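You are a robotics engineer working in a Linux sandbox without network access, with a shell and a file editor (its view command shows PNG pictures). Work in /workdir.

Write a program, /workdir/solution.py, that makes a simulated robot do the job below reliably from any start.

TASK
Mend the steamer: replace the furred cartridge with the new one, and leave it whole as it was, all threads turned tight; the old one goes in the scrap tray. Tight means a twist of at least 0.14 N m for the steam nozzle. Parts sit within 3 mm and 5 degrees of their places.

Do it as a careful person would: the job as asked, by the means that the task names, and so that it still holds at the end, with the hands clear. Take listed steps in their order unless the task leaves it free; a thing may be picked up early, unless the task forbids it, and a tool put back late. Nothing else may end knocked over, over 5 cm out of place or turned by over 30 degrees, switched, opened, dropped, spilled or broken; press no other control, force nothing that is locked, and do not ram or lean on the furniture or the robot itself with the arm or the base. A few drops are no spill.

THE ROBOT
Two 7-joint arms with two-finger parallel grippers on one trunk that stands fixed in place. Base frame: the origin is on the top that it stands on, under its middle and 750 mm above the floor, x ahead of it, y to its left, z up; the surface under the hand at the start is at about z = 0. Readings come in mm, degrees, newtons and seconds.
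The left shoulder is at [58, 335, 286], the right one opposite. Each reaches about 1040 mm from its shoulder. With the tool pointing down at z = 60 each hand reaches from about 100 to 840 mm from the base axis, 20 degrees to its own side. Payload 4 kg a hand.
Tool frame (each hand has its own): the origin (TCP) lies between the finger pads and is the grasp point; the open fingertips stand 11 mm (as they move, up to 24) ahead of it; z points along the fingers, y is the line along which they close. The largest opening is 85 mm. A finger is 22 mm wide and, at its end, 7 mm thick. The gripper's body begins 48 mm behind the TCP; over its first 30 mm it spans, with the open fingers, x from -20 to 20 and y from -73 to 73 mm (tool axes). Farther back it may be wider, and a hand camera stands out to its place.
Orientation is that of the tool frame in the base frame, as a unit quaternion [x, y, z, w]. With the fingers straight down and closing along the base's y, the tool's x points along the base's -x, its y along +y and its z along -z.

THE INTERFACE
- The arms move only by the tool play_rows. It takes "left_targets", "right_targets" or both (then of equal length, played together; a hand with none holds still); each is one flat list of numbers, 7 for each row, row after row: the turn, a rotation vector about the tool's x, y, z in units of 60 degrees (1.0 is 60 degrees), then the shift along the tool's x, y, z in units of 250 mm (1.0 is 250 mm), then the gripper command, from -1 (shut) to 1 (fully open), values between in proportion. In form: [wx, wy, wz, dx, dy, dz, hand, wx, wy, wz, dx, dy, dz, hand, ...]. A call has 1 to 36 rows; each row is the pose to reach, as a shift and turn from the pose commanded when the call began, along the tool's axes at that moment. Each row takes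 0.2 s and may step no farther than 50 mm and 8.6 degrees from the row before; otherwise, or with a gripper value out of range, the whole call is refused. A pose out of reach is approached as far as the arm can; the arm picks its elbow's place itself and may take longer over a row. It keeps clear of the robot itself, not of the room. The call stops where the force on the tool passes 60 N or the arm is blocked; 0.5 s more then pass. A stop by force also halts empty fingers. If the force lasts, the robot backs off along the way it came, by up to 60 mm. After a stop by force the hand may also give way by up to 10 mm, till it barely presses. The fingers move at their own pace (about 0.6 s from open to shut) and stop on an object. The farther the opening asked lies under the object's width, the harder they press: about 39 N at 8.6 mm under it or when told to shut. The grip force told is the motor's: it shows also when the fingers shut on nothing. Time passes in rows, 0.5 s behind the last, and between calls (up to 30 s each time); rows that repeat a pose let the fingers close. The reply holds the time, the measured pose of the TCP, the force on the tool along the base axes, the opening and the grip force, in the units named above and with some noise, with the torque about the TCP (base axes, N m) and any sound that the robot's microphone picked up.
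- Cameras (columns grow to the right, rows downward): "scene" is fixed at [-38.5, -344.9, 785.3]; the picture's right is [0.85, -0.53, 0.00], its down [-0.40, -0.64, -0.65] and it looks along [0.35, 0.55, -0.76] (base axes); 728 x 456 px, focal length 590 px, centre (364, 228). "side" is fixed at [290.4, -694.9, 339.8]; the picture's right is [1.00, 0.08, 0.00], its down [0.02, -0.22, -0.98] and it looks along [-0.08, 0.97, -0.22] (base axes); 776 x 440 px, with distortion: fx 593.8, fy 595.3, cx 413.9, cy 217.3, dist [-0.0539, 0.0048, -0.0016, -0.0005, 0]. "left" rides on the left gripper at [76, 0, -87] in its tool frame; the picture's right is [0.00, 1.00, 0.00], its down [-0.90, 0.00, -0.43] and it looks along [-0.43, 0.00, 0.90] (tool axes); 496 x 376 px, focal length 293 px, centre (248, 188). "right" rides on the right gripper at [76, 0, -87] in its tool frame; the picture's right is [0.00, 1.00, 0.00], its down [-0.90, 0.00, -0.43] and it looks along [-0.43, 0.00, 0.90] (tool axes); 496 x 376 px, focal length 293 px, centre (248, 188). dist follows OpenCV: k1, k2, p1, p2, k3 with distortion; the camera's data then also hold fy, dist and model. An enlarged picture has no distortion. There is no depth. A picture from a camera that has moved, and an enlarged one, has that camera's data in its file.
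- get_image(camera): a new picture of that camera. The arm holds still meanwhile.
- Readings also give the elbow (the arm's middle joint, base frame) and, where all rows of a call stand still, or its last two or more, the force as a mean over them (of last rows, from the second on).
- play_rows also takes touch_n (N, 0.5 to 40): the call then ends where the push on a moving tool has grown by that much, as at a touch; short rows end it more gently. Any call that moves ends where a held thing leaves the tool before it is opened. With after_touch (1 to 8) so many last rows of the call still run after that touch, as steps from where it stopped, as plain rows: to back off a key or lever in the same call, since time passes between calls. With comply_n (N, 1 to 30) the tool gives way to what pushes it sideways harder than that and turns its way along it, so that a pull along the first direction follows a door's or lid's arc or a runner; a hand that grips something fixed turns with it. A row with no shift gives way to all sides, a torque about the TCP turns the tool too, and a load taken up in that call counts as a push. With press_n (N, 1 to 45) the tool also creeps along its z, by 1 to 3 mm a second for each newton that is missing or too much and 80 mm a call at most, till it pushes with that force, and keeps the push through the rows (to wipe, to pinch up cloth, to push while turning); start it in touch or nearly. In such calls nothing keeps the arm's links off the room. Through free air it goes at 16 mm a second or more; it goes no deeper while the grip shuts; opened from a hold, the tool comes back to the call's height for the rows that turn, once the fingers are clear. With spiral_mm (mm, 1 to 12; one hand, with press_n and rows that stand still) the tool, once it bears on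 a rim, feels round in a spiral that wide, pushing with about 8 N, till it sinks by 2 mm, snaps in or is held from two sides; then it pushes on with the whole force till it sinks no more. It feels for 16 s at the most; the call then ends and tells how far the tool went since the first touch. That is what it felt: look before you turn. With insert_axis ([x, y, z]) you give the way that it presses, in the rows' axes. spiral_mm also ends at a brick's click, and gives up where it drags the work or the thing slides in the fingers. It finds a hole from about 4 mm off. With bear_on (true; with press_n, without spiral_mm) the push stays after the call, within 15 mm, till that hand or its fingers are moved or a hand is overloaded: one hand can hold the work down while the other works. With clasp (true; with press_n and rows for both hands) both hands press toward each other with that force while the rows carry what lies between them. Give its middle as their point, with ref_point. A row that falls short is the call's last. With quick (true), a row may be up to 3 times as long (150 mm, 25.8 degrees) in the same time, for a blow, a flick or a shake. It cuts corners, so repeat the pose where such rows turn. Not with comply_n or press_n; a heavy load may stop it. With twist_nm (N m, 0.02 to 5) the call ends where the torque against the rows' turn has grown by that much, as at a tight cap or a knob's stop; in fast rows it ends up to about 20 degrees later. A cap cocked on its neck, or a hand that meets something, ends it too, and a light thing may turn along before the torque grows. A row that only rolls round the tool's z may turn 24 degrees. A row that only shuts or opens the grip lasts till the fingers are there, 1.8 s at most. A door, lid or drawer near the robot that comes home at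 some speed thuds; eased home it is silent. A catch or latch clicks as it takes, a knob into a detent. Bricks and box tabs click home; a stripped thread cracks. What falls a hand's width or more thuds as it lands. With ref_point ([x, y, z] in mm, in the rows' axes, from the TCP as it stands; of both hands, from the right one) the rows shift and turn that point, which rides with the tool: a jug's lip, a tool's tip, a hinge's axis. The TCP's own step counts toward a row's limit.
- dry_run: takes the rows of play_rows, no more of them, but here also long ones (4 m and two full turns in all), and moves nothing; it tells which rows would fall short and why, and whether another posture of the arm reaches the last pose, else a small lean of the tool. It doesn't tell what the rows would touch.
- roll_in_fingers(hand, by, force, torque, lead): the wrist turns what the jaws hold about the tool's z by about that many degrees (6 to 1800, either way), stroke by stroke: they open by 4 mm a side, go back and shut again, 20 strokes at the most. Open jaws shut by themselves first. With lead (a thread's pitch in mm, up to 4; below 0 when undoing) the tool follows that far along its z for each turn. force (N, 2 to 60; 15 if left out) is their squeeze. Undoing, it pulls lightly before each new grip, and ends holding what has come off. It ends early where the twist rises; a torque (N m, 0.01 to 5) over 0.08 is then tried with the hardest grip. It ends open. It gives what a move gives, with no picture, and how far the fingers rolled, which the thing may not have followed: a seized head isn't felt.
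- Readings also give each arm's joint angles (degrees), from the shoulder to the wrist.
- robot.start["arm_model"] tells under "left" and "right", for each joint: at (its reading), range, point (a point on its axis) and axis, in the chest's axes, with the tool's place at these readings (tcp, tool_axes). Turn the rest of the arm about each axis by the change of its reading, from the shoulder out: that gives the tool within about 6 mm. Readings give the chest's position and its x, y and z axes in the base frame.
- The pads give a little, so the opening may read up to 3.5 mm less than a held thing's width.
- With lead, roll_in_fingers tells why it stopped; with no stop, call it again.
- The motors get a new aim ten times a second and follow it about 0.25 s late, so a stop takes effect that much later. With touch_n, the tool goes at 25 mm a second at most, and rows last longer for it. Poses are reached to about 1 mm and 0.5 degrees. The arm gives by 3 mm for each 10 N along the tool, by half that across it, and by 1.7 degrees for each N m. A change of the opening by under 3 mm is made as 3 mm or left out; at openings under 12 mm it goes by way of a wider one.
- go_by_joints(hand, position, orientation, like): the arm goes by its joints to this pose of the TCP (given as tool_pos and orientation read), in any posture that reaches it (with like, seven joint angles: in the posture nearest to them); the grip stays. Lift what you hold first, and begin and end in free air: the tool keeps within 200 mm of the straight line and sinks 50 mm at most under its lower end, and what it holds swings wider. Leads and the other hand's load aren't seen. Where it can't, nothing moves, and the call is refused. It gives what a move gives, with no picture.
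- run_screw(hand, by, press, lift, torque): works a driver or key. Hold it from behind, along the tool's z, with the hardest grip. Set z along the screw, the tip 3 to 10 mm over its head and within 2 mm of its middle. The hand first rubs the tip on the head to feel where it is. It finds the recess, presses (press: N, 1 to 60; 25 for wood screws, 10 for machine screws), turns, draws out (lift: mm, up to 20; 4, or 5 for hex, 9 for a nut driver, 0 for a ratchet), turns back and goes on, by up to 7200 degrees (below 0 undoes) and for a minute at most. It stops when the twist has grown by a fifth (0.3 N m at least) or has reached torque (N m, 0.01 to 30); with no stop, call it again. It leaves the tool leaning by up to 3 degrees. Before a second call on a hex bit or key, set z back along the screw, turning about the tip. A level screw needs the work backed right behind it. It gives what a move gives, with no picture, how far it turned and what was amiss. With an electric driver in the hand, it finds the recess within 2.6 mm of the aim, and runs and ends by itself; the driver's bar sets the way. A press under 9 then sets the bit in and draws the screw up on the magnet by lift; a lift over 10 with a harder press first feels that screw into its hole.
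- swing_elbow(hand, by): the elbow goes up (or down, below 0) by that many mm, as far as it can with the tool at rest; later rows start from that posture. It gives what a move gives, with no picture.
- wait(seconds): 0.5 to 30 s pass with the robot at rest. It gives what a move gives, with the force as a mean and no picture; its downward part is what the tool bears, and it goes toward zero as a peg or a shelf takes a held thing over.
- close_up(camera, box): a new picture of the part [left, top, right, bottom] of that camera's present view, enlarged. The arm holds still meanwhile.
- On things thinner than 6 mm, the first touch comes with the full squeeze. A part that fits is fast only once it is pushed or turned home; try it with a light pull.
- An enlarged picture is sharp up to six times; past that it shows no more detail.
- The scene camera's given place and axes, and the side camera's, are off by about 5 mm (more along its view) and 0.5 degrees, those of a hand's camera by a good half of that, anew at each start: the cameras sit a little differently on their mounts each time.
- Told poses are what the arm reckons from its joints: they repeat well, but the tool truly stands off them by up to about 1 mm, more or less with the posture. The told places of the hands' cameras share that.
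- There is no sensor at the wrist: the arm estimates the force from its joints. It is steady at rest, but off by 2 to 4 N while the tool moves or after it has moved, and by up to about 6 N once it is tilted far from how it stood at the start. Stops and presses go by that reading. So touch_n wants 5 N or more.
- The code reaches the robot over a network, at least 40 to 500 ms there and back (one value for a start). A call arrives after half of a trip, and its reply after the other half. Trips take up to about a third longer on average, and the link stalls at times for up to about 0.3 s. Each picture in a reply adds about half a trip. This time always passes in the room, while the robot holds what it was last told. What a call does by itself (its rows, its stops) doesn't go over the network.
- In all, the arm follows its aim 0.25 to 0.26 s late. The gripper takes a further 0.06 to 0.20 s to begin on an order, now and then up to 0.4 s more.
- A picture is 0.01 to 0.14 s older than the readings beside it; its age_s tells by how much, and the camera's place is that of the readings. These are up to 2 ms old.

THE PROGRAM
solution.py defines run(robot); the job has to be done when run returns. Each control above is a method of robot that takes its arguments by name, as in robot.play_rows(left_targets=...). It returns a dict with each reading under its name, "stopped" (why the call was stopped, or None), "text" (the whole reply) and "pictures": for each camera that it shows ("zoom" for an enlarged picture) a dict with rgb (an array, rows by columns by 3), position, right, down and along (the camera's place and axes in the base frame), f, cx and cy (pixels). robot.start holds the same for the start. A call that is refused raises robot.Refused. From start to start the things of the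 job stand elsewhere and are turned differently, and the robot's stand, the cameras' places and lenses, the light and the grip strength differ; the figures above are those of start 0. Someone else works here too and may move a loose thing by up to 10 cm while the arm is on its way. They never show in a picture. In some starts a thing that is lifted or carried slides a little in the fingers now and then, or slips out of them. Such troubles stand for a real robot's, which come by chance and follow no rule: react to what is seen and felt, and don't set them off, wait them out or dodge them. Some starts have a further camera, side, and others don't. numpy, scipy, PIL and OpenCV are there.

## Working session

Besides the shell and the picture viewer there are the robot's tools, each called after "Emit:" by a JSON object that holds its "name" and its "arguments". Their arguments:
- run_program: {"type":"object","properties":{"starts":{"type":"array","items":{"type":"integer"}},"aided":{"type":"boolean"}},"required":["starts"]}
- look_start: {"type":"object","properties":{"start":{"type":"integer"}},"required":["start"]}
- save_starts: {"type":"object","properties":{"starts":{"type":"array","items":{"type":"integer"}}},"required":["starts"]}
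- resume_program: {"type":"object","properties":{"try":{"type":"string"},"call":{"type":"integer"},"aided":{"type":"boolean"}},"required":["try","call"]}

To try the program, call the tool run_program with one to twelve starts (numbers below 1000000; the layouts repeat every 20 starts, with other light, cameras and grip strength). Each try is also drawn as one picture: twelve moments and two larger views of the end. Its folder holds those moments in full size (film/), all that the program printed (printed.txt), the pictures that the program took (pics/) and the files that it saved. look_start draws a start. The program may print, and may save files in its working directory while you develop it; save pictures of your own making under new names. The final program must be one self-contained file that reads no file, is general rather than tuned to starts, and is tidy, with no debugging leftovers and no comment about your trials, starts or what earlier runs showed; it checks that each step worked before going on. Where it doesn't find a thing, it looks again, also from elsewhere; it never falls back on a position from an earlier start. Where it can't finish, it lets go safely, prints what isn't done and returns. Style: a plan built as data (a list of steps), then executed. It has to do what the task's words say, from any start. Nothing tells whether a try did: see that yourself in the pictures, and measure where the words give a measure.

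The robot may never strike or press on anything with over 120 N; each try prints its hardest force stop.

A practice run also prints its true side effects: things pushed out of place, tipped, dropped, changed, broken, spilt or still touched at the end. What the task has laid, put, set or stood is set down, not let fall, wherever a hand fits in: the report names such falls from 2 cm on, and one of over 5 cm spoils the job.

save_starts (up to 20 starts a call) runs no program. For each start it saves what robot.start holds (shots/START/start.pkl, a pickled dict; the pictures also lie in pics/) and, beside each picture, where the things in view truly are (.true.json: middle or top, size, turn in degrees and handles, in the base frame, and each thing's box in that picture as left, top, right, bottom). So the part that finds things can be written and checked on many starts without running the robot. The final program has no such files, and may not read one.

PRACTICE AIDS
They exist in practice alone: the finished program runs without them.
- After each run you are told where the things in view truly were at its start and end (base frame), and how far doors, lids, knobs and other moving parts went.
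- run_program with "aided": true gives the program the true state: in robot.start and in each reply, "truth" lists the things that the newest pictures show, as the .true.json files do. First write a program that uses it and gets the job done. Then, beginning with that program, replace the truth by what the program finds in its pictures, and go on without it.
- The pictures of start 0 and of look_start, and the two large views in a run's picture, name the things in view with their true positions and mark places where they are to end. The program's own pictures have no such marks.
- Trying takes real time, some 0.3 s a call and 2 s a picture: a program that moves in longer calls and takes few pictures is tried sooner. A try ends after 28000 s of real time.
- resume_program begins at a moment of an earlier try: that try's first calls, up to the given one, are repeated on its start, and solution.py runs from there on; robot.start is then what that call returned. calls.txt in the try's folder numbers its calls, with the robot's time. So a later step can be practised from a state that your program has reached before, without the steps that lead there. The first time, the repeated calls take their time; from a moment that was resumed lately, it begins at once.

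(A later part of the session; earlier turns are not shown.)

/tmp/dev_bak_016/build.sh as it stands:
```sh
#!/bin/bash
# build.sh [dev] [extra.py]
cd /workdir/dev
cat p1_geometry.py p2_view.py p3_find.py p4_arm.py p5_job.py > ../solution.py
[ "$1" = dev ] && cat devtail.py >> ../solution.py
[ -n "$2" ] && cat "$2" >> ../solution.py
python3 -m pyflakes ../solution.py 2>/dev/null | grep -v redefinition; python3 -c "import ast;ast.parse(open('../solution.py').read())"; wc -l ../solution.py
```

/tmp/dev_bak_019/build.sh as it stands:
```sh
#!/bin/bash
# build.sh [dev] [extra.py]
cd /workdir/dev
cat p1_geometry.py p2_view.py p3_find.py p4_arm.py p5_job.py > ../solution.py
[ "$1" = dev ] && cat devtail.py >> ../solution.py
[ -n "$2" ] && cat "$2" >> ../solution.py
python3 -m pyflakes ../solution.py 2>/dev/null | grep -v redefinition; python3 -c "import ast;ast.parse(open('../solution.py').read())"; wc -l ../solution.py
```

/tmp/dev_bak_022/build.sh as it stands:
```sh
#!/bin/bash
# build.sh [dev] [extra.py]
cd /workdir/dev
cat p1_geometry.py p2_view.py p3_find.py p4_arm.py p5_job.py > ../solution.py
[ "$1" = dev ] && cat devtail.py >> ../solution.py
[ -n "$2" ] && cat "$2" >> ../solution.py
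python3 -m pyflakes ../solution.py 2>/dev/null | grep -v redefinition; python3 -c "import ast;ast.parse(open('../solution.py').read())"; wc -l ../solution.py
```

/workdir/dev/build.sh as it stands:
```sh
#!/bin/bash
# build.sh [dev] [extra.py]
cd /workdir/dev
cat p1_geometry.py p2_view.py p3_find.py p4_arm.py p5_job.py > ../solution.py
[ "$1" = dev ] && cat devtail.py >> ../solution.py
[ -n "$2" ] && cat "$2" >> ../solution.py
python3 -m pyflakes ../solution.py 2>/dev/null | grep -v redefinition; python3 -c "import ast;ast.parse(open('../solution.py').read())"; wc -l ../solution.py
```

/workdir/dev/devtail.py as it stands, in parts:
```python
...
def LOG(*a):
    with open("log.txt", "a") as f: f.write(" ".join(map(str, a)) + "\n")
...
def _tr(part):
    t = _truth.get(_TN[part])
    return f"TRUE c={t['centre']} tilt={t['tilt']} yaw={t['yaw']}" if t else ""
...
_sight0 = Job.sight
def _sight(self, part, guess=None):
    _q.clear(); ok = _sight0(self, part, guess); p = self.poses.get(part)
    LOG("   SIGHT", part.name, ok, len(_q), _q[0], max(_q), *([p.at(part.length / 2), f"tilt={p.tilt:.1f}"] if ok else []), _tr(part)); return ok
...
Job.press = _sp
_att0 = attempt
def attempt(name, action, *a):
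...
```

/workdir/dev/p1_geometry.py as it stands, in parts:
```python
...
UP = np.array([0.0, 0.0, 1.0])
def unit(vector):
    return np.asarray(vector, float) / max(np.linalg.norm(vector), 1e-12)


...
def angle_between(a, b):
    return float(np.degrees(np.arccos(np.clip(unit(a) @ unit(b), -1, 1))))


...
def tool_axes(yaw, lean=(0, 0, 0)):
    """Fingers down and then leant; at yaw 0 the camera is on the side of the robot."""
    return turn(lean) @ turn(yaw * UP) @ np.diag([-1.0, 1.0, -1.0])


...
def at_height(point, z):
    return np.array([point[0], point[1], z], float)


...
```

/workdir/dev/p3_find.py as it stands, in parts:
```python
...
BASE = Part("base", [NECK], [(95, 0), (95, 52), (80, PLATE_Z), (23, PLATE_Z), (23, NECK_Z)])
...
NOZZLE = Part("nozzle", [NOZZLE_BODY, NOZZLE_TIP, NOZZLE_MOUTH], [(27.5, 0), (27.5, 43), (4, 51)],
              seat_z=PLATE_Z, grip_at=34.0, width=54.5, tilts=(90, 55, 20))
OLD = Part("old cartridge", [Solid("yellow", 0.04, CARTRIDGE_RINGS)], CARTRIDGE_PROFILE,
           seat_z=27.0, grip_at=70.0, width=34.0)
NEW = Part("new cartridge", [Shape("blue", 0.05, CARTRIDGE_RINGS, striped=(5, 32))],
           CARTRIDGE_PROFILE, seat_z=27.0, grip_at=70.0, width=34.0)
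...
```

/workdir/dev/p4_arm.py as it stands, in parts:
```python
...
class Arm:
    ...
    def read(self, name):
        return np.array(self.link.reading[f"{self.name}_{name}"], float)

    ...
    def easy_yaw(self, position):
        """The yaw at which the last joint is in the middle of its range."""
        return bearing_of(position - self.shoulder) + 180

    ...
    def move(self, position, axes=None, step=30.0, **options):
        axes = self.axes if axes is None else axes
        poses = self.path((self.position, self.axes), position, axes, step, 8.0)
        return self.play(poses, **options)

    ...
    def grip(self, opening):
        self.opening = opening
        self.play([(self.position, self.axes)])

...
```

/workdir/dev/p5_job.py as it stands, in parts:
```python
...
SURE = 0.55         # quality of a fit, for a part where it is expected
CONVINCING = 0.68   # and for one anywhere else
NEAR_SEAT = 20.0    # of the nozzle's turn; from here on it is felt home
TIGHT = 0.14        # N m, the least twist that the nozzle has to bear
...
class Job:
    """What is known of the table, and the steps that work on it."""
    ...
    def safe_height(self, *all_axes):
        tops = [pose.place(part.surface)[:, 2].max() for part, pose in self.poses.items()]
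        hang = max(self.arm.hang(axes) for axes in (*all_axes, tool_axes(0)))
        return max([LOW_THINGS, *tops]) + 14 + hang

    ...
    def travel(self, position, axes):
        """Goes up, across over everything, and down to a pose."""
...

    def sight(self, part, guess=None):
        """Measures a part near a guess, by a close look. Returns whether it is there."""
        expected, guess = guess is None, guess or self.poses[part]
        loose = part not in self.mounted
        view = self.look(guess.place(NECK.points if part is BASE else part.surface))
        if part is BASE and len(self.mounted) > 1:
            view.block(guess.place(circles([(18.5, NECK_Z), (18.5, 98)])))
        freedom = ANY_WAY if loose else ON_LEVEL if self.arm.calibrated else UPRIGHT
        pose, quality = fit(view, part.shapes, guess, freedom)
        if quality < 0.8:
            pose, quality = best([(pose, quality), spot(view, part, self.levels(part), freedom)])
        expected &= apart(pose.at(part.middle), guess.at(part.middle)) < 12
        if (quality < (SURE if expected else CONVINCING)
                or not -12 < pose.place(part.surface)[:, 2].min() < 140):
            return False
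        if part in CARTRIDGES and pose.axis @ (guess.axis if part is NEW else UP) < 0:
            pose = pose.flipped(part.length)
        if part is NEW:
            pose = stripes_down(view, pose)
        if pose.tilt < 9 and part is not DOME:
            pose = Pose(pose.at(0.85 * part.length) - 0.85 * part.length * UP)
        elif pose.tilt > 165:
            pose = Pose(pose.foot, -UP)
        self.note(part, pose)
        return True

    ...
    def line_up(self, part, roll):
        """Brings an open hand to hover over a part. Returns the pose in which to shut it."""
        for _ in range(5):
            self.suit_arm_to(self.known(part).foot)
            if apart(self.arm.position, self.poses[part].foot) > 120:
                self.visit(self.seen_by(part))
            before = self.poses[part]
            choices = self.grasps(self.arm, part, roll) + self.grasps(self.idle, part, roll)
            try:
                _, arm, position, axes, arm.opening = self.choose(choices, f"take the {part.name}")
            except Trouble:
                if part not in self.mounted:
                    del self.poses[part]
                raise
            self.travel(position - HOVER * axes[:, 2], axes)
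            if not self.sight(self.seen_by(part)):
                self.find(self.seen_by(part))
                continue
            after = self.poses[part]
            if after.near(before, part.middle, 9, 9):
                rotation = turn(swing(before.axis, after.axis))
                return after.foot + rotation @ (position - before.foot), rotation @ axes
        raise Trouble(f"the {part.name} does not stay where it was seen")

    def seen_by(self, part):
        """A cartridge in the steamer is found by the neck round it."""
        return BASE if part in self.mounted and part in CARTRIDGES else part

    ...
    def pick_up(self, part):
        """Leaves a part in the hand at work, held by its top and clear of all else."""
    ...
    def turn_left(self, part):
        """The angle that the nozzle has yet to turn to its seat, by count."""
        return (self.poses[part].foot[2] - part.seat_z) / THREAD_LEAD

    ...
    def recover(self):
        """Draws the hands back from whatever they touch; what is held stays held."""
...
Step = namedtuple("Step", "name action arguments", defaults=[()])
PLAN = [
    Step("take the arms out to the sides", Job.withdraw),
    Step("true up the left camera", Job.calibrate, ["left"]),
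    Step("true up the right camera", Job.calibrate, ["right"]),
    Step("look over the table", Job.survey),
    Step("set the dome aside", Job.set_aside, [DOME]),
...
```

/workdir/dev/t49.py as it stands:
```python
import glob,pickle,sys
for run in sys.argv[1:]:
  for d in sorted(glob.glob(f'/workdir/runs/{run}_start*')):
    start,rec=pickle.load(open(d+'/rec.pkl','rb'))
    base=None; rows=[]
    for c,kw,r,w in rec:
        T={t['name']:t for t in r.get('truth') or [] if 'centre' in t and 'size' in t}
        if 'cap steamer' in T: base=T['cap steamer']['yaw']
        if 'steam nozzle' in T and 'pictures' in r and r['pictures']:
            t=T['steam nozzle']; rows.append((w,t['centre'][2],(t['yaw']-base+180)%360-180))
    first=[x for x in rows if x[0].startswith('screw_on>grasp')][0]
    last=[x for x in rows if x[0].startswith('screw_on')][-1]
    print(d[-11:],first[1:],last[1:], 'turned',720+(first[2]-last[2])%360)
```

View /tmp/a.png

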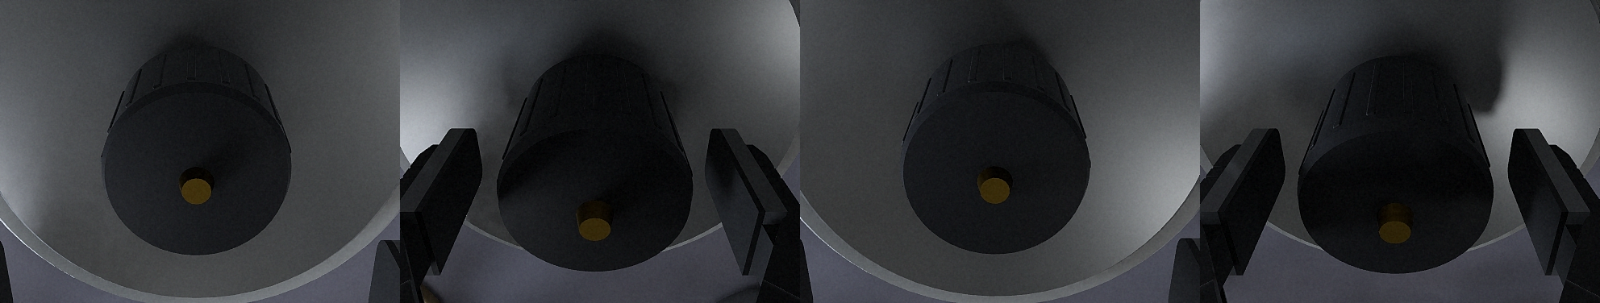

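```bash
cd /workdir/dev; cat > e3.py <<'E'
s=open('p5_job.py').read()
s=s.replace('def sight(self, part, guess=None):','def sight(self, part, guess=None, sure=SURE):')
s=s.replace('if (quality < (SURE if expected else CONVINCING)','if (quality < (sure if expected else CONVINCING)')
s=s.replace('''        if not self.sight(self.seen_by(part)):
            self.spoilt.append((position, axes))''','''        if not self.sight(self.seen_by(part), sure=FAINT):
            self.spoilt.append((position, axes))''')
s=s.replace('''CONVINCING = 0.68   # and for one anywhere else
''','''FAINT = 0.38        # for one in the shade of the hand that is about to shut on it
CONVINCING = 0.68   # and for one anywhere else
''')
open('p5_job.py','w').write(s)
d=open('devtail.py').read()
d=d.replace('def _sight(self, part, guess=None):','def _sight(self, part, guess=None, **k):').replace('_sight0(self, part, guess)','_sight0(self, part, guess, **k)')
d=d.replace('_att0 = attempt','''_ti0 = Job.tighten
def _ti(self, part):
    r = _ti0(self, part); LOG("   TWIST", round(r, 2), round(self.turn_left(part)), _tr(part)); return r
Job.tighten = _ti
_ch0 = Job.choose
def _ch(self, choices, purpose):
    c = _ch0(self, choices, purpose); LOG("   CHOICE", purpose, c.arm.name, round(c.cost, 1), c.position, "opening", c.opening, "tilt", round(angle_between(c.axes[:, 2], -UP))); return c
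Job.choose = _ch
_att0 = attempt''')
open('devtail.py','w').write(d)
E
python3 e3.py; ./build.sh dev; grep -h "SIGHT" ../runs/033*/log.txt | awk '{k=$2; if($2=="old"||$2=="new"){t=$4;q=$7}else{t=$3;q=$6}; if(t=="True" && q<0.7) print k,q}' | sort | uniq -c | tr '\n' ';'
```

```text
1713 ../solution.py
      1 base 0.64;      1 nozzle 0.59;      1 nozzle 0.68;
```

Emit:
{"name": "run_program", "arguments": {"starts": [70,71,72,73,74,75,76,77,78,79], "aided": true}}

```text
start 70: the program ran to its end; ended at 575 s after 335 calls; force stops 0; side effects: none; picture: runs/035_start70/film.png
truly, at the start (base frame, mm): cap steamer middle [330.0, 21.0, 36.0], turned -100.0 degrees; new cartridge middle [121.0, 244.0, 17.0], turned 82.0 degrees; steam dome middle [330.0, 21.0, 105.0], turned -100.0 degrees; scrap tray top [341.0, 272.0, 4.0], turned -87.0 degrees; cap steamer leaflet middle [563.0, 71.0, 133.0], turned -91.0 degrees; scrap tray middle [341.0, 272.0, 15.0], turned -87.0 degrees; box lid middle [263.0, 508.0, 100.0], turned -88.0 degrees; cartridge board middle [216.0, 200.0, 12.0], turned -100.0 degrees; baseball cap middle [294.0, 505.0, 74.0], its own corners [[165.0, 584.0, 38.0], [165.0, 441.0, 27.0], [373.0, 430.0, 60.0], [370.0, 566.0, 82.0]], 71% lying open; spray bottle trigger middle [587.0, -451.0, 225.0], turned to -0.0 degrees (shut 0.0, open 20.0); storage box middle [263.0, 508.0, 50.0], turned -88.0 degrees; baseball cap middle [272.0, 514.0, 49.0], its own corners [[123.0, 580.0, 15.0], [133.0, 430.0, 13.0], [343.0, 438.0, 15.0], [400.0, 607.0, 62.0]], 68% lying open
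truly, at the end (base frame, mm): cap steamer middle [330.0, 21.0, 36.0], turned -100.0 degrees; new cartridge middle [330.0, 20.0, 62.0], turned -84.0 degrees; steam dome middle [330.0, 21.0, 105.0], turned -100.0 degrees; furred cartridge middle [342.0, 273.0, 39.0], turned -88.0 degrees; scrap tray top [341.0, 272.0, 4.0], turned -87.0 degrees; box lid middle [263.0, 508.0, 100.0], turned -88.0 degrees; lid of the empty box middle [495.0, -665.0, 100.0], turned -92.0 degrees; baseball cap middle [294.0, 505.0, 74.0], its own corners [[165.0, 584.0, 38.0], [165.0, 441.0, 27.0], [373.0, 430.0, 60.0], [370.0, 566.0, 82.0]], 71% lying open; spray bottle trigger middle [587.0, -451.0, 225.0], turned to -0.0 degrees (shut 0.0, open 20.0); storage box middle [263.0, 508.0, 50.0], turned -88.0 degrees; lint roller roll middle [222.0, -607.0, 26.0], turned to 0.0 degrees (shut 0.0, open 360.0); baseball cap middle [272.0, 514.0, 49.0], its own corners [[123.0, 580.0, 15.0], [133.0, 430.0, 13.0], [343.0, 438.0, 15.0], [400.0, 607.0, 62.0]], 68% lying open; lint roller middle [215.0, -658.0, 26.0], turned 82.0 degrees; empty storage box middle [495.0, -665.0, 50.0], turned -92.0 degrees; sponge middle [390.0, -485.0, 16.0]; cap brush middle [209.0, -428.0, 16.0], turned -62.0 degrees
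truly, parts that move: spray bottle trigger turns from 0 (shut) to 20 (open) degrees: -0 at the start, -0 to -0 on the way, -0 at the end; lint roller roll turns from 0 (shut) to 360 (open) degrees: 0 at the start, 0 to 0 on the way, 0 at the end
The steamer is mended.

start 71: the program ran to its end; ended at 541 s after 326 calls; force stops 0; side effects: none; picture: runs/035_start71/film.png
truly, at the start (base frame, mm): cap steamer middle [268.0, -17.0, 36.0], turned -86.0 degrees; new cartridge middle [247.0, 246.0, 43.0], turned -82.0 degrees; steam dome middle [268.0, -17.0, 105.0], turned -86.0 degrees; scrap tray top [377.0, 283.0, 4.0], turned -76.0 degrees; cap steamer leaflet middle [568.0, 9.0, 133.0], turned -92.0 degrees; scrap tray middle [377.0, 283.0, 15.0], turned -76.0 degrees; box lid middle [263.0, 508.0, 100.0], turned -88.0 degrees; cartridge board middle [247.0, 246.0, 12.0], turned -82.0 degrees; spray bottle trigger middle [587.0, -451.0, 225.0], turned to -0.0 degrees (shut 0.0, open 20.0); baseball cap middle [294.0, 505.0, 74.0], its own corners [[165.0, 584.0, 38.0], [165.0, 441.0, 27.0], [373.0, 430.0, 60.0], [370.0, 566.0, 82.0]], 71% lying open; storage box middle [263.0, 508.0, 50.0], turned -88.0 degrees; baseball cap middle [272.0, 514.0, 49.0], its own corners [[123.0, 580.0, 15.0], [133.0, 430.0, 13.0], [343.0, 438.0, 15.0], [400.0, 607.0, 62.0]], 68% lying open
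truly, at the end (base frame, mm): cap steamer middle [268.0, -17.0, 36.0], turned -86.0 degrees; new cartridge middle [269.0, -18.0, 62.0], turned -97.0 degrees; steam dome middle [268.0, -17.0, 105.0], turned -86.0 degrees; furred cartridge middle [377.0, 283.0, 39.0], turned -80.0 degrees; scrap tray top [377.0, 283.0, 4.0], turned -76.0 degrees; box lid middle [263.0, 508.0, 100.0], turned -88.0 degrees; lid of the empty box middle [495.0, -665.0, 100.0], turned -92.0 degrees; baseball cap middle [294.0, 505.0, 74.0], its own corners [[165.0, 584.0, 38.0], [165.0, 441.0, 27.0], [373.0, 430.0, 60.0], [370.0, 566.0, 82.0]], 71% lying open; spray bottle trigger middle [587.0, -451.0, 225.0], turned to -0.0 degrees (shut 0.0, open 20.0); storage box middle [263.0, 508.0, 50.0], turned -88.0 degrees; lint roller roll middle [222.0, -607.0, 26.0], turned to 0.0 degrees (shut 0.0, open 360.0); baseball cap middle [272.0, 514.0, 49.0], its own corners [[123.0, 580.0, 15.0], [133.0, 430.0, 13.0], [343.0, 438.0, 15.0], [400.0, 607.0, 62.0]], 68% lying open; lint roller middle [215.0, -658.0, 26.0], turned 82.0 degrees; empty storage box middle [495.0, -665.0, 50.0], turned -92.0 degrees; sponge middle [390.0, -485.0, 16.0]; cap brush middle [209.0, -428.0, 16.0], turned -62.0 degrees
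truly, parts that move: spray bottle trigger turns from 0 (shut) to 20 (open) degrees: -0 at the start, -0 to -0 on the way, -0 at the end; lint roller roll turns from 0 (shut) to 360 (open) degrees: 0 at the start, 0 to 0 on the way, 0 at the end
set the nozzle aside: the nozzle has slipped out of the fingers
The steamer is mended.

start 72: the program ran to its end; ended at 570 s after 338 calls; force stops 0; side effects: none; picture: runs/035_start72/film.png
truly, at the start (base frame, mm): cap steamer middle [317.0, -69.0, 36.0], turned -54.0 degrees; new cartridge middle [188.0, 111.0, 17.0], turned 29.0 degrees; steam dome middle [317.0, -69.0, 105.0], turned -54.0 degrees; scrap tray top [336.0, 242.0, 4.0], turned -103.0 degrees; spray bottle trigger middle [587.0, -451.0, 225.0], turned to -0.0 degrees (shut 0.0, open 20.0); cap steamer leaflet middle [560.0, 15.0, 133.0], turned -90.0 degrees; scrap tray middle [336.0, 242.0, 15.0], turned -103.0 degrees; cartridge board middle [176.0, 212.0, 12.0], turned -59.0 degrees; box lid middle [263.0, 508.0, 100.0], turned -88.0 degrees; spray bottle middle [600.0, -485.0, 135.0], turned -70.0 degrees; sponge middle [390.0, -485.0, 16.0]; baseball cap middle [294.0, 505.0, 74.0], its own corners [[165.0, 584.0, 38.0], [165.0, 441.0, 27.0], [373.0, 430.0, 60.0], [370.0, 566.0, 82.0]], 71% lying open
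truly, at the end (base frame, mm): cap steamer middle [316.0, -69.0, 36.0], turned -54.0 degrees; new cartridge middle [317.0, -69.0, 63.0], turned 64.0 degrees; steam dome middle [316.0, -69.0, 105.0], turned -54.0 degrees; furred cartridge middle [338.0, 241.0, 39.0], turned -35.0 degrees; scrap tray top [336.0, 242.0, 4.0], turned -103.0 degrees; box lid middle [263.0, 508.0, 100.0], turned -88.0 degrees; lid of the empty box middle [495.0, -665.0, 100.0], turned -92.0 degrees; baseball cap middle [294.0, 505.0, 74.0], its own corners [[165.0, 584.0, 38.0], [165.0, 441.0, 27.0], [373.0, 430.0, 60.0], [370.0, 566.0, 82.0]], 71% lying open; spray bottle trigger middle [587.0, -451.0, 225.0], turned to -0.0 degrees (shut 0.0, open 20.0); storage box middle [263.0, 508.0, 50.0], turned -88.0 degrees; lint roller roll middle [222.0, -607.0, 26.0], turned to 0.0 degrees (shut 0.0, open 360.0); baseball cap middle [272.0, 514.0, 49.0], its own corners [[123.0, 580.0, 15.0], [133.0, 430.0, 13.0], [343.0, 438.0, 15.0], [400.0, 607.0, 62.0]], 68% lying open; lint roller middle [215.0, -658.0, 26.0], turned 82.0 degrees; empty storage box middle [495.0, -665.0, 50.0], turned -92.0 degrees; sponge middle [390.0, -485.0, 16.0]; spray bottle middle [600.0, -485.0, 135.0], turned -70.0 degrees
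truly, parts that move: spray bottle trigger turns from 0 (shut) to 20 (open) degrees: -0 at the start, -0 to -0 on the way, -0 at the end; lint roller roll turns from 0 (shut) to 360 (open) degrees: 0 at the start, 0 to 0 on the way, 0 at the end
push the new cartridge home: the new cartridge has slipped out of the fingers
The steamer is mended.

start 73: the program ran to its end; ended at 540 s after 314 calls; force stops 0; side effects: none; picture: runs/035_start73/film.png
truly, at the start (base frame, mm): cap steamer middle [216.0, -55.0, 36.0], turned -101.0 degrees; new cartridge middle [201.0, 205.0, 43.0], turned 21.0 degrees; steam dome middle [216.0, -55.0, 105.0], turned -101.0 degrees; scrap tray top [358.0, 294.0, 4.0], turned -95.0 degrees; cap steamer leaflet middle [550.0, 31.0, 133.0], turned -94.0 degrees; scrap tray middle [358.0, 294.0, 15.0], turned -95.0 degrees; box lid middle [263.0, 508.0, 100.0], turned -88.0 degrees; baseball cap middle [294.0, 505.0, 74.0], its own corners [[165.0, 584.0, 38.0], [165.0, 441.0, 27.0], [373.0, 430.0, 60.0], [370.0, 566.0, 82.0]], 71% lying open; cartridge board middle [234.0, 230.0, 12.0], turned -82.0 degrees; storage box middle [263.0, 508.0, 50.0], turned -88.0 degrees; baseball cap middle [272.0, 514.0, 49.0], its own corners [[123.0, 580.0, 15.0], [133.0, 430.0, 13.0], [343.0, 438.0, 15.0], [400.0, 607.0, 62.0]], 68% lying open; baseball cap middle [269.0, 514.0, 46.0], its own corners [[133.0, 586.0, 6.0], [139.0, 432.0, 6.0], [347.0, 453.0, 14.0], [348.0, 589.0, 16.0]], 70% lying open
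truly, at the end (base frame, mm): cap steamer middle [216.0, -55.0, 36.0], turned -101.0 degrees; new cartridge middle [217.0, -55.0, 62.0], turned 7.0 degrees; steam dome middle [216.0, -55.0, 105.0], turned -101.0 degrees; furred cartridge middle [358.0, 293.0, 39.0], turned -97.0 degrees; scrap tray top [358.0, 294.0, 4.0], turned -95.0 degrees; box lid middle [263.0, 508.0, 100.0], turned -88.0 degrees; lid of the empty box middle [495.0, -665.0, 100.0], turned -92.0 degrees; baseball cap middle [294.0, 505.0, 74.0], its own corners [[165.0, 584.0, 38.0], [165.0, 441.0, 27.0], [373.0, 430.0, 60.0], [370.0, 566.0, 82.0]], 71% lying open; storage box middle [263.0, 508.0, 50.0], turned -88.0 degrees; lint roller roll middle [222.0, -607.0, 26.0], turned to 0.0 degrees (shut 0.0, open 360.0); baseball cap middle [272.0, 514.0, 49.0], its own corners [[123.0, 580.0, 15.0], [133.0, 430.0, 13.0], [343.0, 438.0, 15.0], [400.0, 607.0, 62.0]], 68% lying open; lint roller middle [215.0, -658.0, 26.0], turned 82.0 degrees; baseball cap middle [269.0, 514.0, 46.0], its own corners [[133.0, 586.0, 6.0], [139.0, 432.0, 6.0], [347.0, 453.0, 14.0], [348.0, 589.0, 16.0]], 70% lying open; empty storage box middle [495.0, -665.0, 50.0], turned -92.0 degrees; sponge middle [390.0, -485.0, 16.0]; cap brush middle [209.0, -428.0, 16.0], turned -62.0 degrees
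truly, parts that move: lint roller roll turns from 0 (shut) to 360 (open) degrees: 0 at the start, 0 to 0 on the way, 0 at the end
The steamer is mended.

start 74: the program ran to its end; ended at 561 s after 342 calls; force stops 0; side effects: none; picture: runs/035_start74/film.png
truly, at the start (base frame, mm): cap steamer middle [234.0, -9.0, 36.0], turned -103.0 degrees; new cartridge middle [188.0, 118.0, 17.0], turned -33.0 degrees; steam dome middle [234.0, -9.0, 105.0], turned -103.0 degrees; scrap tray top [356.0, 256.0, 4.0], turned -106.0 degrees; scrap tray middle [356.0, 256.0, 15.0], turned -106.0 degrees; cap steamer leaflet middle [556.0, 34.0, 133.0], turned -84.0 degrees; box lid middle [263.0, 508.0, 100.0], turned -88.0 degrees; baseball cap middle [294.0, 505.0, 74.0], its own corners [[165.0, 584.0, 38.0], [165.0, 441.0, 27.0], [373.0, 430.0, 60.0], [370.0, 566.0, 82.0]], 71% lying open; storage box middle [263.0, 508.0, 50.0], turned -88.0 degrees; baseball cap middle [272.0, 514.0, 49.0], its own corners [[123.0, 580.0, 15.0], [133.0, 430.0, 13.0], [343.0, 438.0, 15.0], [400.0, 607.0, 62.0]], 68% lying open; cartridge board middle [213.0, 212.0, 12.0], turned -117.0 degrees; spray bottle trigger middle [587.0, -451.0, 225.0], turned to -0.0 degrees (shut 0.0, open 20.0)
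truly, at the end (base frame, mm): cap steamer middle [234.0, -9.0, 36.0], turned -103.0 degrees; new cartridge middle [235.0, -10.0, 62.0], turned 40.0 degrees; steam dome middle [234.0, -9.0, 105.0], turned -105.0 degrees; furred cartridge middle [356.0, 256.0, 39.0], turned -106.0 degrees; scrap tray top [356.0, 256.0, 4.0], turned -106.0 degrees; box lid middle [263.0, 508.0, 100.0], turned -88.0 degrees; lid of the empty box middle [495.0, -665.0, 100.0], turned -92.0 degrees; baseball cap middle [294.0, 505.0, 74.0], its own corners [[165.0, 584.0, 38.0], [165.0, 441.0, 27.0], [373.0, 430.0, 60.0], [370.0, 566.0, 82.0]], 71% lying open; spray bottle trigger middle [587.0, -451.0, 225.0], turned to -0.0 degrees (shut 0.0, open 20.0); storage box middle [263.0, 508.0, 50.0], turned -88.0 degrees; lint roller roll middle [222.0, -607.0, 26.0], turned to 0.0 degrees (shut 0.0, open 360.0); baseball cap middle [272.0, 514.0, 49.0], its own corners [[123.0, 580.0, 15.0], [133.0, 430.0, 13.0], [343.0, 438.0, 15.0], [400.0, 607.0, 62.0]], 68% lying open; lint roller middle [215.0, -658.0, 26.0], turned 82.0 degrees; empty storage box middle [495.0, -665.0, 50.0], turned -92.0 degrees; sponge middle [390.0, -485.0, 16.0]; cap brush middle [209.0, -428.0, 16.0], turned -62.0 degrees
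truly, parts that move: spray bottle trigger turns from 0 (shut) to 20 (open) degrees: -0 at the start, -0 to -0 on the way, -0 at the end; lint roller roll turns from 0 (shut) to 360 (open) degrees: 0 at the start, 0 to 0 on the way, 0 at the end
push the new cartridge home: the new cartridge has slipped out of the fingers
The steamer is mended.

start 75: the program ran to its end; ended at 545 s after 324 calls; force stops 0; side effects: none; picture: runs/035_start75/film.png
truly, at the start (base frame, mm): cap steamer middle [250.0, -19.0, 36.0], turned -52.0 degrees; new cartridge middle [169.0, 238.0, 35.0], turned -91.0 degrees; steam dome middle [250.0, -19.0, 105.0], turned -52.0 degrees; scrap tray top [349.0, 267.0, 4.0], turned -82.0 degrees; cap steamer leaflet middle [555.0, 10.0, 133.0], turned -92.0 degrees; scrap tray middle [349.0, 267.0, 15.0], turned -82.0 degrees; box lid middle [263.0, 508.0, 100.0], turned -88.0 degrees; baseball cap middle [294.0, 505.0, 74.0], its own corners [[165.0, 584.0, 38.0], [165.0, 441.0, 27.0], [373.0, 430.0, 60.0], [370.0, 566.0, 82.0]], 71% lying open; storage box middle [263.0, 508.0, 50.0], turned -88.0 degrees; cartridge board middle [230.0, 206.0, 12.0], turned -98.0 degrees; baseball cap middle [272.0, 514.0, 49.0], its own corners [[123.0, 580.0, 15.0], [133.0, 430.0, 13.0], [343.0, 438.0, 15.0], [400.0, 607.0, 62.0]], 68% lying open; baseball cap middle [269.0, 514.0, 46.0], its own corners [[133.0, 586.0, 6.0], [139.0, 432.0, 6.0], [347.0, 453.0, 14.0], [348.0, 589.0, 16.0]], 70% lying open; spray bottle trigger middle [587.0, -451.0, 225.0], turned to -0.0 degrees (shut 0.0, open 20.0)
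truly, at the end (base frame, mm): cap steamer middle [250.0, -19.0, 36.0], turned -52.0 degrees; new cartridge middle [249.0, -18.0, 62.0], turned -107.0 degrees; steam dome middle [250.0, -19.0, 105.0], turned -53.0 degrees; furred cartridge middle [349.0, 267.0, 39.0], turned -51.0 degrees; scrap tray top [349.0, 267.0, 4.0], turned -82.0 degrees; box lid middle [263.0, 508.0, 100.0], turned -88.0 degrees; lid of the empty box middle [495.0, -665.0, 100.0], turned -92.0 degrees; baseball cap middle [294.0, 505.0, 74.0], its own corners [[165.0, 584.0, 38.0], [165.0, 441.0, 27.0], [373.0, 430.0, 60.0], [370.0, 566.0, 82.0]], 71% lying open; spray bottle trigger middle [587.0, -451.0, 225.0], turned to -0.0 degrees (shut 0.0, open 20.0); storage box middle [263.0, 508.0, 50.0], turned -88.0 degrees; lint roller roll middle [222.0, -607.0, 26.0], turned to 0.0 degrees (shut 0.0, open 360.0); baseball cap middle [272.0, 514.0, 49.0], its own corners [[123.0, 580.0, 15.0], [133.0, 430.0, 13.0], [343.0, 438.0, 15.0], [400.0, 607.0, 62.0]], 68% lying open; lint roller middle [215.0, -658.0, 26.0], turned 82.0 degrees; baseball cap middle [269.0, 514.0, 46.0], its own corners [[133.0, 586.0, 6.0], [139.0, 432.0, 6.0], [347.0, 453.0, 14.0], [348.0, 589.0, 16.0]], 70% lying open; empty storage box middle [495.0, -665.0, 50.0], turned -92.0 degrees; sponge middle [390.0, -485.0, 16.0]
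truly, parts that move: spray bottle trigger turns from 0 (shut) to 20 (open) degrees: -0 at the start, -0 to -0 on the way, -0 at the end; lint roller roll turns from 0 (shut) to 360 (open) degrees: 0 at the start, 0 to 0 on the way, 0 at the end
set the nozzle aside: the nozzle has slipped out of the fingers
The steamer is mended.

start 76: the program ran to its end; ended at 537 s after 325 calls; force stops 0; side effects: none; picture: runs/035_start76/film.png
truly, at the start (base frame, mm): cap steamer middle [291.0, -40.0, 36.0], turned -88.0 degrees; new cartridge middle [237.0, 292.0, 17.0], turned 169.0 degrees; steam dome middle [291.0, -40.0, 105.0], turned -88.0 degrees; scrap tray top [346.0, 290.0, 4.0], turned -78.0 degrees; cap steamer leaflet middle [546.0, 98.0, 133.0], turned -95.0 degrees; scrap tray middle [346.0, 290.0, 15.0], turned -78.0 degrees; spray bottle trigger middle [587.0, -451.0, 225.0], turned to -0.0 degrees (shut 0.0, open 20.0); box lid middle [263.0, 508.0, 100.0], turned -88.0 degrees; cartridge board middle [201.0, 190.0, 12.0], turned -99.0 degrees; baseball cap middle [294.0, 505.0, 74.0], its own corners [[165.0, 584.0, 38.0], [165.0, 441.0, 27.0], [373.0, 430.0, 60.0], [370.0, 566.0, 82.0]], 71% lying open; storage box middle [263.0, 508.0, 50.0], turned -88.0 degrees; baseball cap middle [272.0, 514.0, 49.0], its own corners [[123.0, 580.0, 15.0], [133.0, 430.0, 13.0], [343.0, 438.0, 15.0], [400.0, 607.0, 62.0]], 68% lying open; spray bottle middle [600.0, -485.0, 135.0], turned -70.0 degrees
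truly, at the end (base frame, mm): cap steamer middle [291.0, -40.0, 36.0], turned -88.0 degrees; new cartridge middle [291.0, -41.0, 62.0], turned -32.0 degrees; steam dome middle [291.0, -40.0, 105.0], turned -89.0 degrees; furred cartridge middle [347.0, 291.0, 39.0], turned -75.0 degrees; scrap tray top [346.0, 290.0, 4.0], turned -78.0 degrees; box lid middle [263.0, 508.0, 100.0], turned -88.0 degrees; lid of the empty box middle [495.0, -665.0, 100.0], turned -92.0 degrees; baseball cap middle [294.0, 505.0, 74.0], its own corners [[165.0, 584.0, 38.0], [165.0, 441.0, 27.0], [373.0, 430.0, 60.0], [370.0, 566.0, 82.0]], 71% lying open; spray bottle trigger middle [587.0, -451.0, 225.0], turned to -0.0 degrees (shut 0.0, open 20.0); storage box middle [263.0, 508.0, 50.0], turned -88.0 degrees; lint roller roll middle [222.0, -607.0, 26.0], turned to 0.0 degrees (shut 0.0, open 360.0); baseball cap middle [272.0, 514.0, 49.0], its own corners [[123.0, 580.0, 15.0], [133.0, 430.0, 13.0], [343.0, 438.0, 15.0], [400.0, 607.0, 62.0]], 68% lying open; lint roller middle [215.0, -658.0, 26.0], turned 82.0 degrees; empty storage box middle [495.0, -665.0, 50.0], turned -92.0 degrees; sponge middle [390.0, -485.0, 16.0]; cap brush middle [209.0, -428.0, 16.0], turned -62.0 degrees
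truly, parts that move: spray bottle trigger turns from 0 (shut) to 20 (open) degrees: -0 at the start, -0 to -0 on the way, -0 at the end; lint roller roll turns from 0 (shut) to 360 (open) degrees: 0 at the start, 0 to 0 on the way, 0 at the end
The steamer is mended.

start 77: the program ran to its end; ended at 477 s after 302 calls; force stops 0; side effects: none; picture: runs/035_start77/film.png
truly, at the start (base frame, mm): cap steamer middle [281.0, -44.0, 36.0], turned -149.0 degrees; new cartridge middle [264.0, 249.0, 43.0], turned -88.0 degrees; steam dome middle [281.0, -44.0, 105.0], turned -149.0 degrees; scrap tray top [370.0, 254.0, 4.0], turned -97.0 degrees; cap steamer leaflet middle [547.0, 1.0, 133.0], turned -88.0 degrees; scrap tray middle [370.0, 254.0, 15.0], turned -97.0 degrees; spray bottle trigger middle [587.0, -451.0, 225.0], turned to -0.0 degrees (shut 0.0, open 20.0); cartridge board middle [226.0, 229.0, 12.0], turned -107.0 degrees; box lid middle [263.0, 508.0, 100.0], turned -88.0 degrees; baseball cap middle [294.0, 505.0, 74.0], its own corners [[165.0, 584.0, 38.0], [165.0, 441.0, 27.0], [373.0, 430.0, 60.0], [370.0, 566.0, 82.0]], 71% lying open; storage box middle [263.0, 508.0, 50.0], turned -88.0 degrees; baseball cap middle [272.0, 514.0, 49.0], its own corners [[123.0, 580.0, 15.0], [133.0, 430.0, 13.0], [343.0, 438.0, 15.0], [400.0, 607.0, 62.0]], 68% lying open; spray bottle middle [600.0, -485.0, 135.0], turned -70.0 degrees
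truly, at the end (base frame, mm): cap steamer middle [281.0, -43.0, 36.0], turned -149.0 degrees; new cartridge middle [282.0, -42.0, 62.0], turned -106.0 degrees; steam dome middle [281.0, -43.0, 105.0], turned -149.0 degrees; furred cartridge middle [372.0, 254.0, 39.0], turned -140.0 degrees; scrap tray top [370.0, 255.0, 4.0], turned -97.0 degrees; box lid middle [263.0, 508.0, 100.0], turned -88.0 degrees; lid of the empty box middle [495.0, -665.0, 100.0], turned -92.0 degrees; baseball cap middle [294.0, 505.0, 74.0], its own corners [[165.0, 584.0, 38.0], [165.0, 441.0, 27.0], [373.0, 430.0, 60.0], [370.0, 566.0, 82.0]], 71% lying open; storage box middle [263.0, 508.0, 50.0], turned -88.0 degrees; lint roller roll middle [222.0, -607.0, 26.0], turned to 0.0 degrees (shut 0.0, open 360.0); baseball cap middle [272.0, 514.0, 49.0], its own corners [[123.0, 580.0, 15.0], [133.0, 430.0, 13.0], [343.0, 438.0, 15.0], [400.0, 607.0, 62.0]], 68% lying open; lint roller middle [215.0, -658.0, 26.0], turned 82.0 degrees; empty storage box middle [495.0, -665.0, 50.0], turned -92.0 degrees; sponge middle [390.0, -485.0, 16.0]; cap brush middle [209.0, -428.0, 16.0], turned -62.0 degrees; spray bottle middle [600.0, -485.0, 135.0], turned -70.0 degrees
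truly, parts that move: spray bottle trigger turns from 0 (shut) to 20 (open) degrees: -0 at the start, -0 to -0 on the way, -0 at the end; lint roller roll turns from 0 (shut) to 360 (open) degrees: 0 at the start, 0 to 0 on the way, 0 at the end
The steamer is mended.

start 78: the program ran to its end; ended at 555 s after 334 calls; force stops 0; side effects: none; picture: runs/035_start78/film.png
truly, at the start (base frame, mm): cap steamer middle [245.0, -17.0, 36.0], turned -77.0 degrees; new cartridge middle [254.0, 120.0, 17.0], turned 38.0 degrees; steam dome middle [245.0, -17.0, 105.0], turned -77.0 degrees; scrap tray top [307.0, 303.0, 4.0], turned -73.0 degrees; cap steamer leaflet middle [569.0, -20.0, 133.0], turned -95.0 degrees; box lid middle [263.0, 508.0, 100.0], turned -88.0 degrees; scrap tray middle [307.0, 303.0, 15.0], turned -73.0 degrees; baseball cap middle [294.0, 505.0, 74.0], its own corners [[165.0, 584.0, 38.0], [165.0, 441.0, 27.0], [373.0, 430.0, 60.0], [370.0, 566.0, 82.0]], 71% lying open; storage box middle [263.0, 508.0, 50.0], turned -88.0 degrees; spray bottle trigger middle [587.0, -451.0, 225.0], turned to -0.0 degrees (shut 0.0, open 20.0); baseball cap middle [272.0, 514.0, 49.0], its own corners [[123.0, 580.0, 15.0], [133.0, 430.0, 13.0], [343.0, 438.0, 15.0], [400.0, 607.0, 62.0]], 68% lying open; cartridge board middle [168.0, 169.0, 12.0], turned -53.0 degrees
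truly, at the end (base frame, mm): cap steamer middle [245.0, -17.0, 36.0], turned -77.0 degrees; new cartridge middle [246.0, -18.0, 62.0], turned -55.0 degrees; steam dome middle [245.0, -17.0, 105.0], turned -75.0 degrees; furred cartridge middle [308.0, 303.0, 39.0], turned -68.0 degrees; scrap tray top [307.0, 303.0, 4.0], turned -73.0 degrees; box lid middle [263.0, 508.0, 100.0], turned -88.0 degrees; lid of the empty box middle [495.0, -665.0, 100.0], turned -92.0 degrees; baseball cap middle [294.0, 505.0, 74.0], its own corners [[165.0, 584.0, 38.0], [165.0, 441.0, 27.0], [373.0, 430.0, 60.0], [370.0, 566.0, 82.0]], 71% lying open; spray bottle trigger middle [587.0, -451.0, 225.0], turned to -0.0 degrees (shut 0.0, open 20.0); storage box middle [263.0, 508.0, 50.0], turned -88.0 degrees; lint roller roll middle [222.0, -607.0, 26.0], turned to 0.0 degrees (shut 0.0, open 360.0); baseball cap middle [272.0, 514.0, 49.0], its own corners [[123.0, 580.0, 15.0], [133.0, 430.0, 13.0], [343.0, 438.0, 15.0], [400.0, 607.0, 62.0]], 68% lying open; lint roller middle [215.0, -658.0, 26.0], turned 82.0 degrees; empty storage box middle [495.0, -665.0, 50.0], turned -92.0 degrees; sponge middle [390.0, -485.0, 16.0]; cap brush middle [209.0, -428.0, 16.0], turned -62.0 degrees
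truly, parts that move: spray bottle trigger turns from 0 (shut) to 20 (open) degrees: -0 at the start, -0 to -0 on the way, -0 at the end; lint roller roll turns from 0 (shut) to 360 (open) degrees: 0 at the start, 0 to 0 on the way, 0 at the end
The steamer is mended.

start 79: the program ran to its end; ended at 573 s after 330 calls; force stops 0; side effects: none; picture: runs/035_start79/film.png
truly, at the start (base frame, mm): cap steamer middle [233.0, -83.0, 36.0], turned -70.0 degrees; new cartridge middle [227.0, 298.0, 17.0], turned -3.0 degrees; steam dome middle [233.0, -83.0, 105.0], turned -70.0 degrees; scrap tray top [340.0, 298.0, 4.0], turned -86.0 degrees; cap steamer leaflet middle [543.0, -15.0, 133.0], turned -90.0 degrees; scrap tray middle [340.0, 298.0, 15.0], turned -86.0 degrees; box lid middle [263.0, 508.0, 100.0], turned -88.0 degrees; cartridge board middle [204.0, 207.0, 12.0], turned -94.0 degrees; baseball cap middle [294.0, 505.0, 74.0], its own corners [[165.0, 584.0, 38.0], [165.0, 441.0, 27.0], [373.0, 430.0, 60.0], [370.0, 566.0, 82.0]], 71% lying open; storage box middle [263.0, 508.0, 50.0], turned -88.0 degrees; baseball cap middle [272.0, 514.0, 49.0], its own corners [[123.0, 580.0, 15.0], [133.0, 430.0, 13.0], [343.0, 438.0, 15.0], [400.0, 607.0, 62.0]], 68% lying open; baseball cap middle [269.0, 514.0, 46.0], its own corners [[133.0, 586.0, 6.0], [139.0, 432.0, 6.0], [347.0, 453.0, 14.0], [348.0, 589.0, 16.0]], 70% lying open; spray bottle middle [600.0, -485.0, 135.0], turned -70.0 degrees
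truly, at the end (base frame, mm): cap steamer middle [233.0, -83.0, 36.0], turned -70.0 degrees; new cartridge middle [233.0, -84.0, 62.0], turned 124.0 degrees; steam dome middle [233.0, -83.0, 105.0], turned -70.0 degrees; furred cartridge middle [341.0, 298.0, 39.0], turned -53.0 degrees; scrap tray top [340.0, 298.0, 4.0], turned -86.0 degrees; box lid middle [263.0, 508.0, 100.0], turned -88.0 degrees; lid of the empty box middle [495.0, -665.0, 100.0], turned -92.0 degrees; baseball cap middle [294.0, 505.0, 74.0], its own corners [[165.0, 584.0, 38.0], [165.0, 441.0, 27.0], [373.0, 430.0, 60.0], [370.0, 566.0, 82.0]], 71% lying open; storage box middle [263.0, 508.0, 50.0], turned -88.0 degrees; lint roller roll middle [222.0, -607.0, 26.0], turned to 0.0 degrees (shut 0.0, open 360.0); baseball cap middle [272.0, 514.0, 49.0], its own corners [[123.0, 580.0, 15.0], [133.0, 430.0, 13.0], [343.0, 438.0, 15.0], [400.0, 607.0, 62.0]], 68% lying open; lint roller middle [215.0, -658.0, 26.0], turned 82.0 degrees; baseball cap middle [269.0, 514.0, 46.0], its own corners [[133.0, 586.0, 6.0], [139.0, 432.0, 6.0], [347.0, 453.0, 14.0], [348.0, 589.0, 16.0]], 70% lying open; empty storage box middle [495.0, -665.0, 50.0], turned -92.0 degrees; sponge middle [390.0, -485.0, 16.0]; cap brush middle [209.0, -428.0, 16.0], turned -62.0 degrees
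truly, parts that move: lint roller roll turns from 0 (shut) to 360 (open) degrees: 0 at the start, 0 to 0 on the way, 0 at the end
The steamer is mended.
```

```bash
cd /workdir/dev; python3 t49.py 035 | awk '{printf "%s ", $NF}'; echo; for d in ../runs/035_*; do echo -n "${d##*start}: "; grep TWIST $d/log.txt | awk '{printf "%s@%s ", $2,$3}'; grep "CHOICE take" $d/log.txt | grep -v "tilt 0$" | sed 's/.*take the //; s/\[.*\]//' | tr '\n' ';'; grep -c "opening 85" $d/log.txt; done; cat sm.py | head -30; cat i1.py i2.py i3.py i4.py
```

```text
901.0 901.0 901.0 902.0 901.0 901.0 901.0 901.0 901.0 901.0 
70: 0.24@5 0.88@-5 new cartridge right 5.5  opening 56.0 tilt 14;new cartridge right -4.1  opening 56.0 tilt 10;4
71: 0.26@5 0.69@-3 4
72: 0.22@5 0.72@-4 new cartridge right -7.5  opening 56.0 tilt 2;2
73: 0.24@5 0.76@-3 4
74: 0.14@5 0.79@-6 new cartridge right -0.4  opening 56.0 tilt 2;4
75: 0.16@5 1.05@-3 4
76: 0.21@5 0.95@-3 new cartridge right 5.2  opening 56.0 tilt 2;4
77: 0.22@5 0.69@-2 4
78: 0.27@5 1.01@-4 new cartridge right -7.7  opening 56.0 tilt 1;4
79: 0.37@5 0.88@-3 new cartridge right -5.3  opening 56.0 tilt 12;3
"""sm.py RUNNO: one short summary for each try of a run"""
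import glob,sys,re,os
import numpy as np
for d in sorted(glob.glob(f'/workdir/runs/{sys.argv[1]}_start*'),key=lambda s:int(s.split('start')[-1])):
    L=open(d+'/log.txt').read().split('\n'); out=[]
    def F(l): return np.array(re.search(r'F=\[([^\]]*)\]',l).group(1).split(),float)
    pull=[F(l)[2] for l in L if 'scrap>pick_up ' in l and 'F=' in l][:1]
    lat=[np.hypot(*F(l)[:2]) for l in L if 'wind>roll' in l and 'F=' in l] or [0]
    tw=[re.search(r'Tz=(\S+)',l).group(1) for l in L if 'tighten' in l and 'Tz=' in l]
    pr=[f"{float(l.split()[1]):.1f}" for l in L if 'PROUD' in l]
    yaw=re.findall(r'(?:MOUNT|SIGHT base).*yaw=(-?\d+)','\n'.join(L))
    t=re.findall(r' t=([\d.]+)','\n'.join(L))[-1]
    print(os.path.basename(d),'t',t,'pull',*pull,'lat %.1f'%max(lat),'tw',*tw[-4:],'proud',*pr,'yaw',*yaw[:1],*yaw[-1:],'spiral' if any('spiral_mm' in l for l in L) else '','HO' if any('hand_over' in l for l in L) else '',*re.findall(r'heard: (\w+)','\n'.join(L)))
    n=''
    for l in L:
        if l[:1]=='#': n=l.split()[0]
        if 'TROUBLE' in l or 'Error' in l: print('    ',n,l[:150].replace('!!!!! TROUBLE',''))
def _choose_drops(rng):
    return [(NOZZLE, "set_aside", float(rng.choice([28, 35, 92, 100]))), (NOZZLE, "screw_on", float(rng.choice([30, 96, 104])))]
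def _choose_drops(rng):
    return [(DOME, "set_aside", float(rng.uniform(15, 170))), (DOME, "press_on", float(rng.uniform(15, 170)))]
def _choose_drops(rng):
    return [(OLD, "scrap", float(rng.choice([rng.uniform(5, 120), rng.uniform(120, 290)]))), (NEW, "insert", float(rng.uniform(20, 130)))]
def _choose_drops(rng):
    return [(OLD, "scrap", -float(rng.choice([40, 60, 80, 105]))), (NEW, "insert", -float(rng.choice([60, 78, 100])))]
```

```bash
cd /workdir/dev; cat > toss.py <<'E'

# ======== development: let parts fall again and again
_rng = np.random.default_rng()
_home = {}
def _toss(job, part):
    _home.setdefault(NEW, job.poses[NEW].foot if NEW in job.poses else None)
    _home.setdefault(NOZZLE, job.poses[NOZZLE].foot if NOZZLE in job.poses else None)
    job.pick_up(part)
    arm = job.arm
    a, b = job.poses[BASE].foot, job.tray.mean(0) if part is OLD else _home[part]
    if part is NEW or (part is NOZZLE and _rng.random() < 0.5): a, b = b, a
    p = a + _rng.uniform(0.0, 0.9) * (b - a); way = unit(at_height(b - a, 0))
    axes = tool_axes(arm.easy_yaw(p))
    job.travel(at_height(p - 20 * way, job.safe_height(axes)), axes)
    LOG("!!!!! TROUBLE INJECT", part.name, p.round())
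    arm.held = None; arm.opening = min(part.width + 6, 85)
    arm.move(arm.position + 70 * way, step=float(_rng.uniform(12, 25)))
    arm.grip(0.0)
    job.recover()
PLAN[7:7] = [Step("toss", _toss, [p]) for p in _TOSSES]
E
(echo '_TOSSES = [NEW, NEW, NEW, NOZZLE, NEW, OLD, OLD, OLD, NOZZLE]'; cat toss.py) > x2.py; ./build.sh dev x2.py
```

```text
1734 ../solution.py
```

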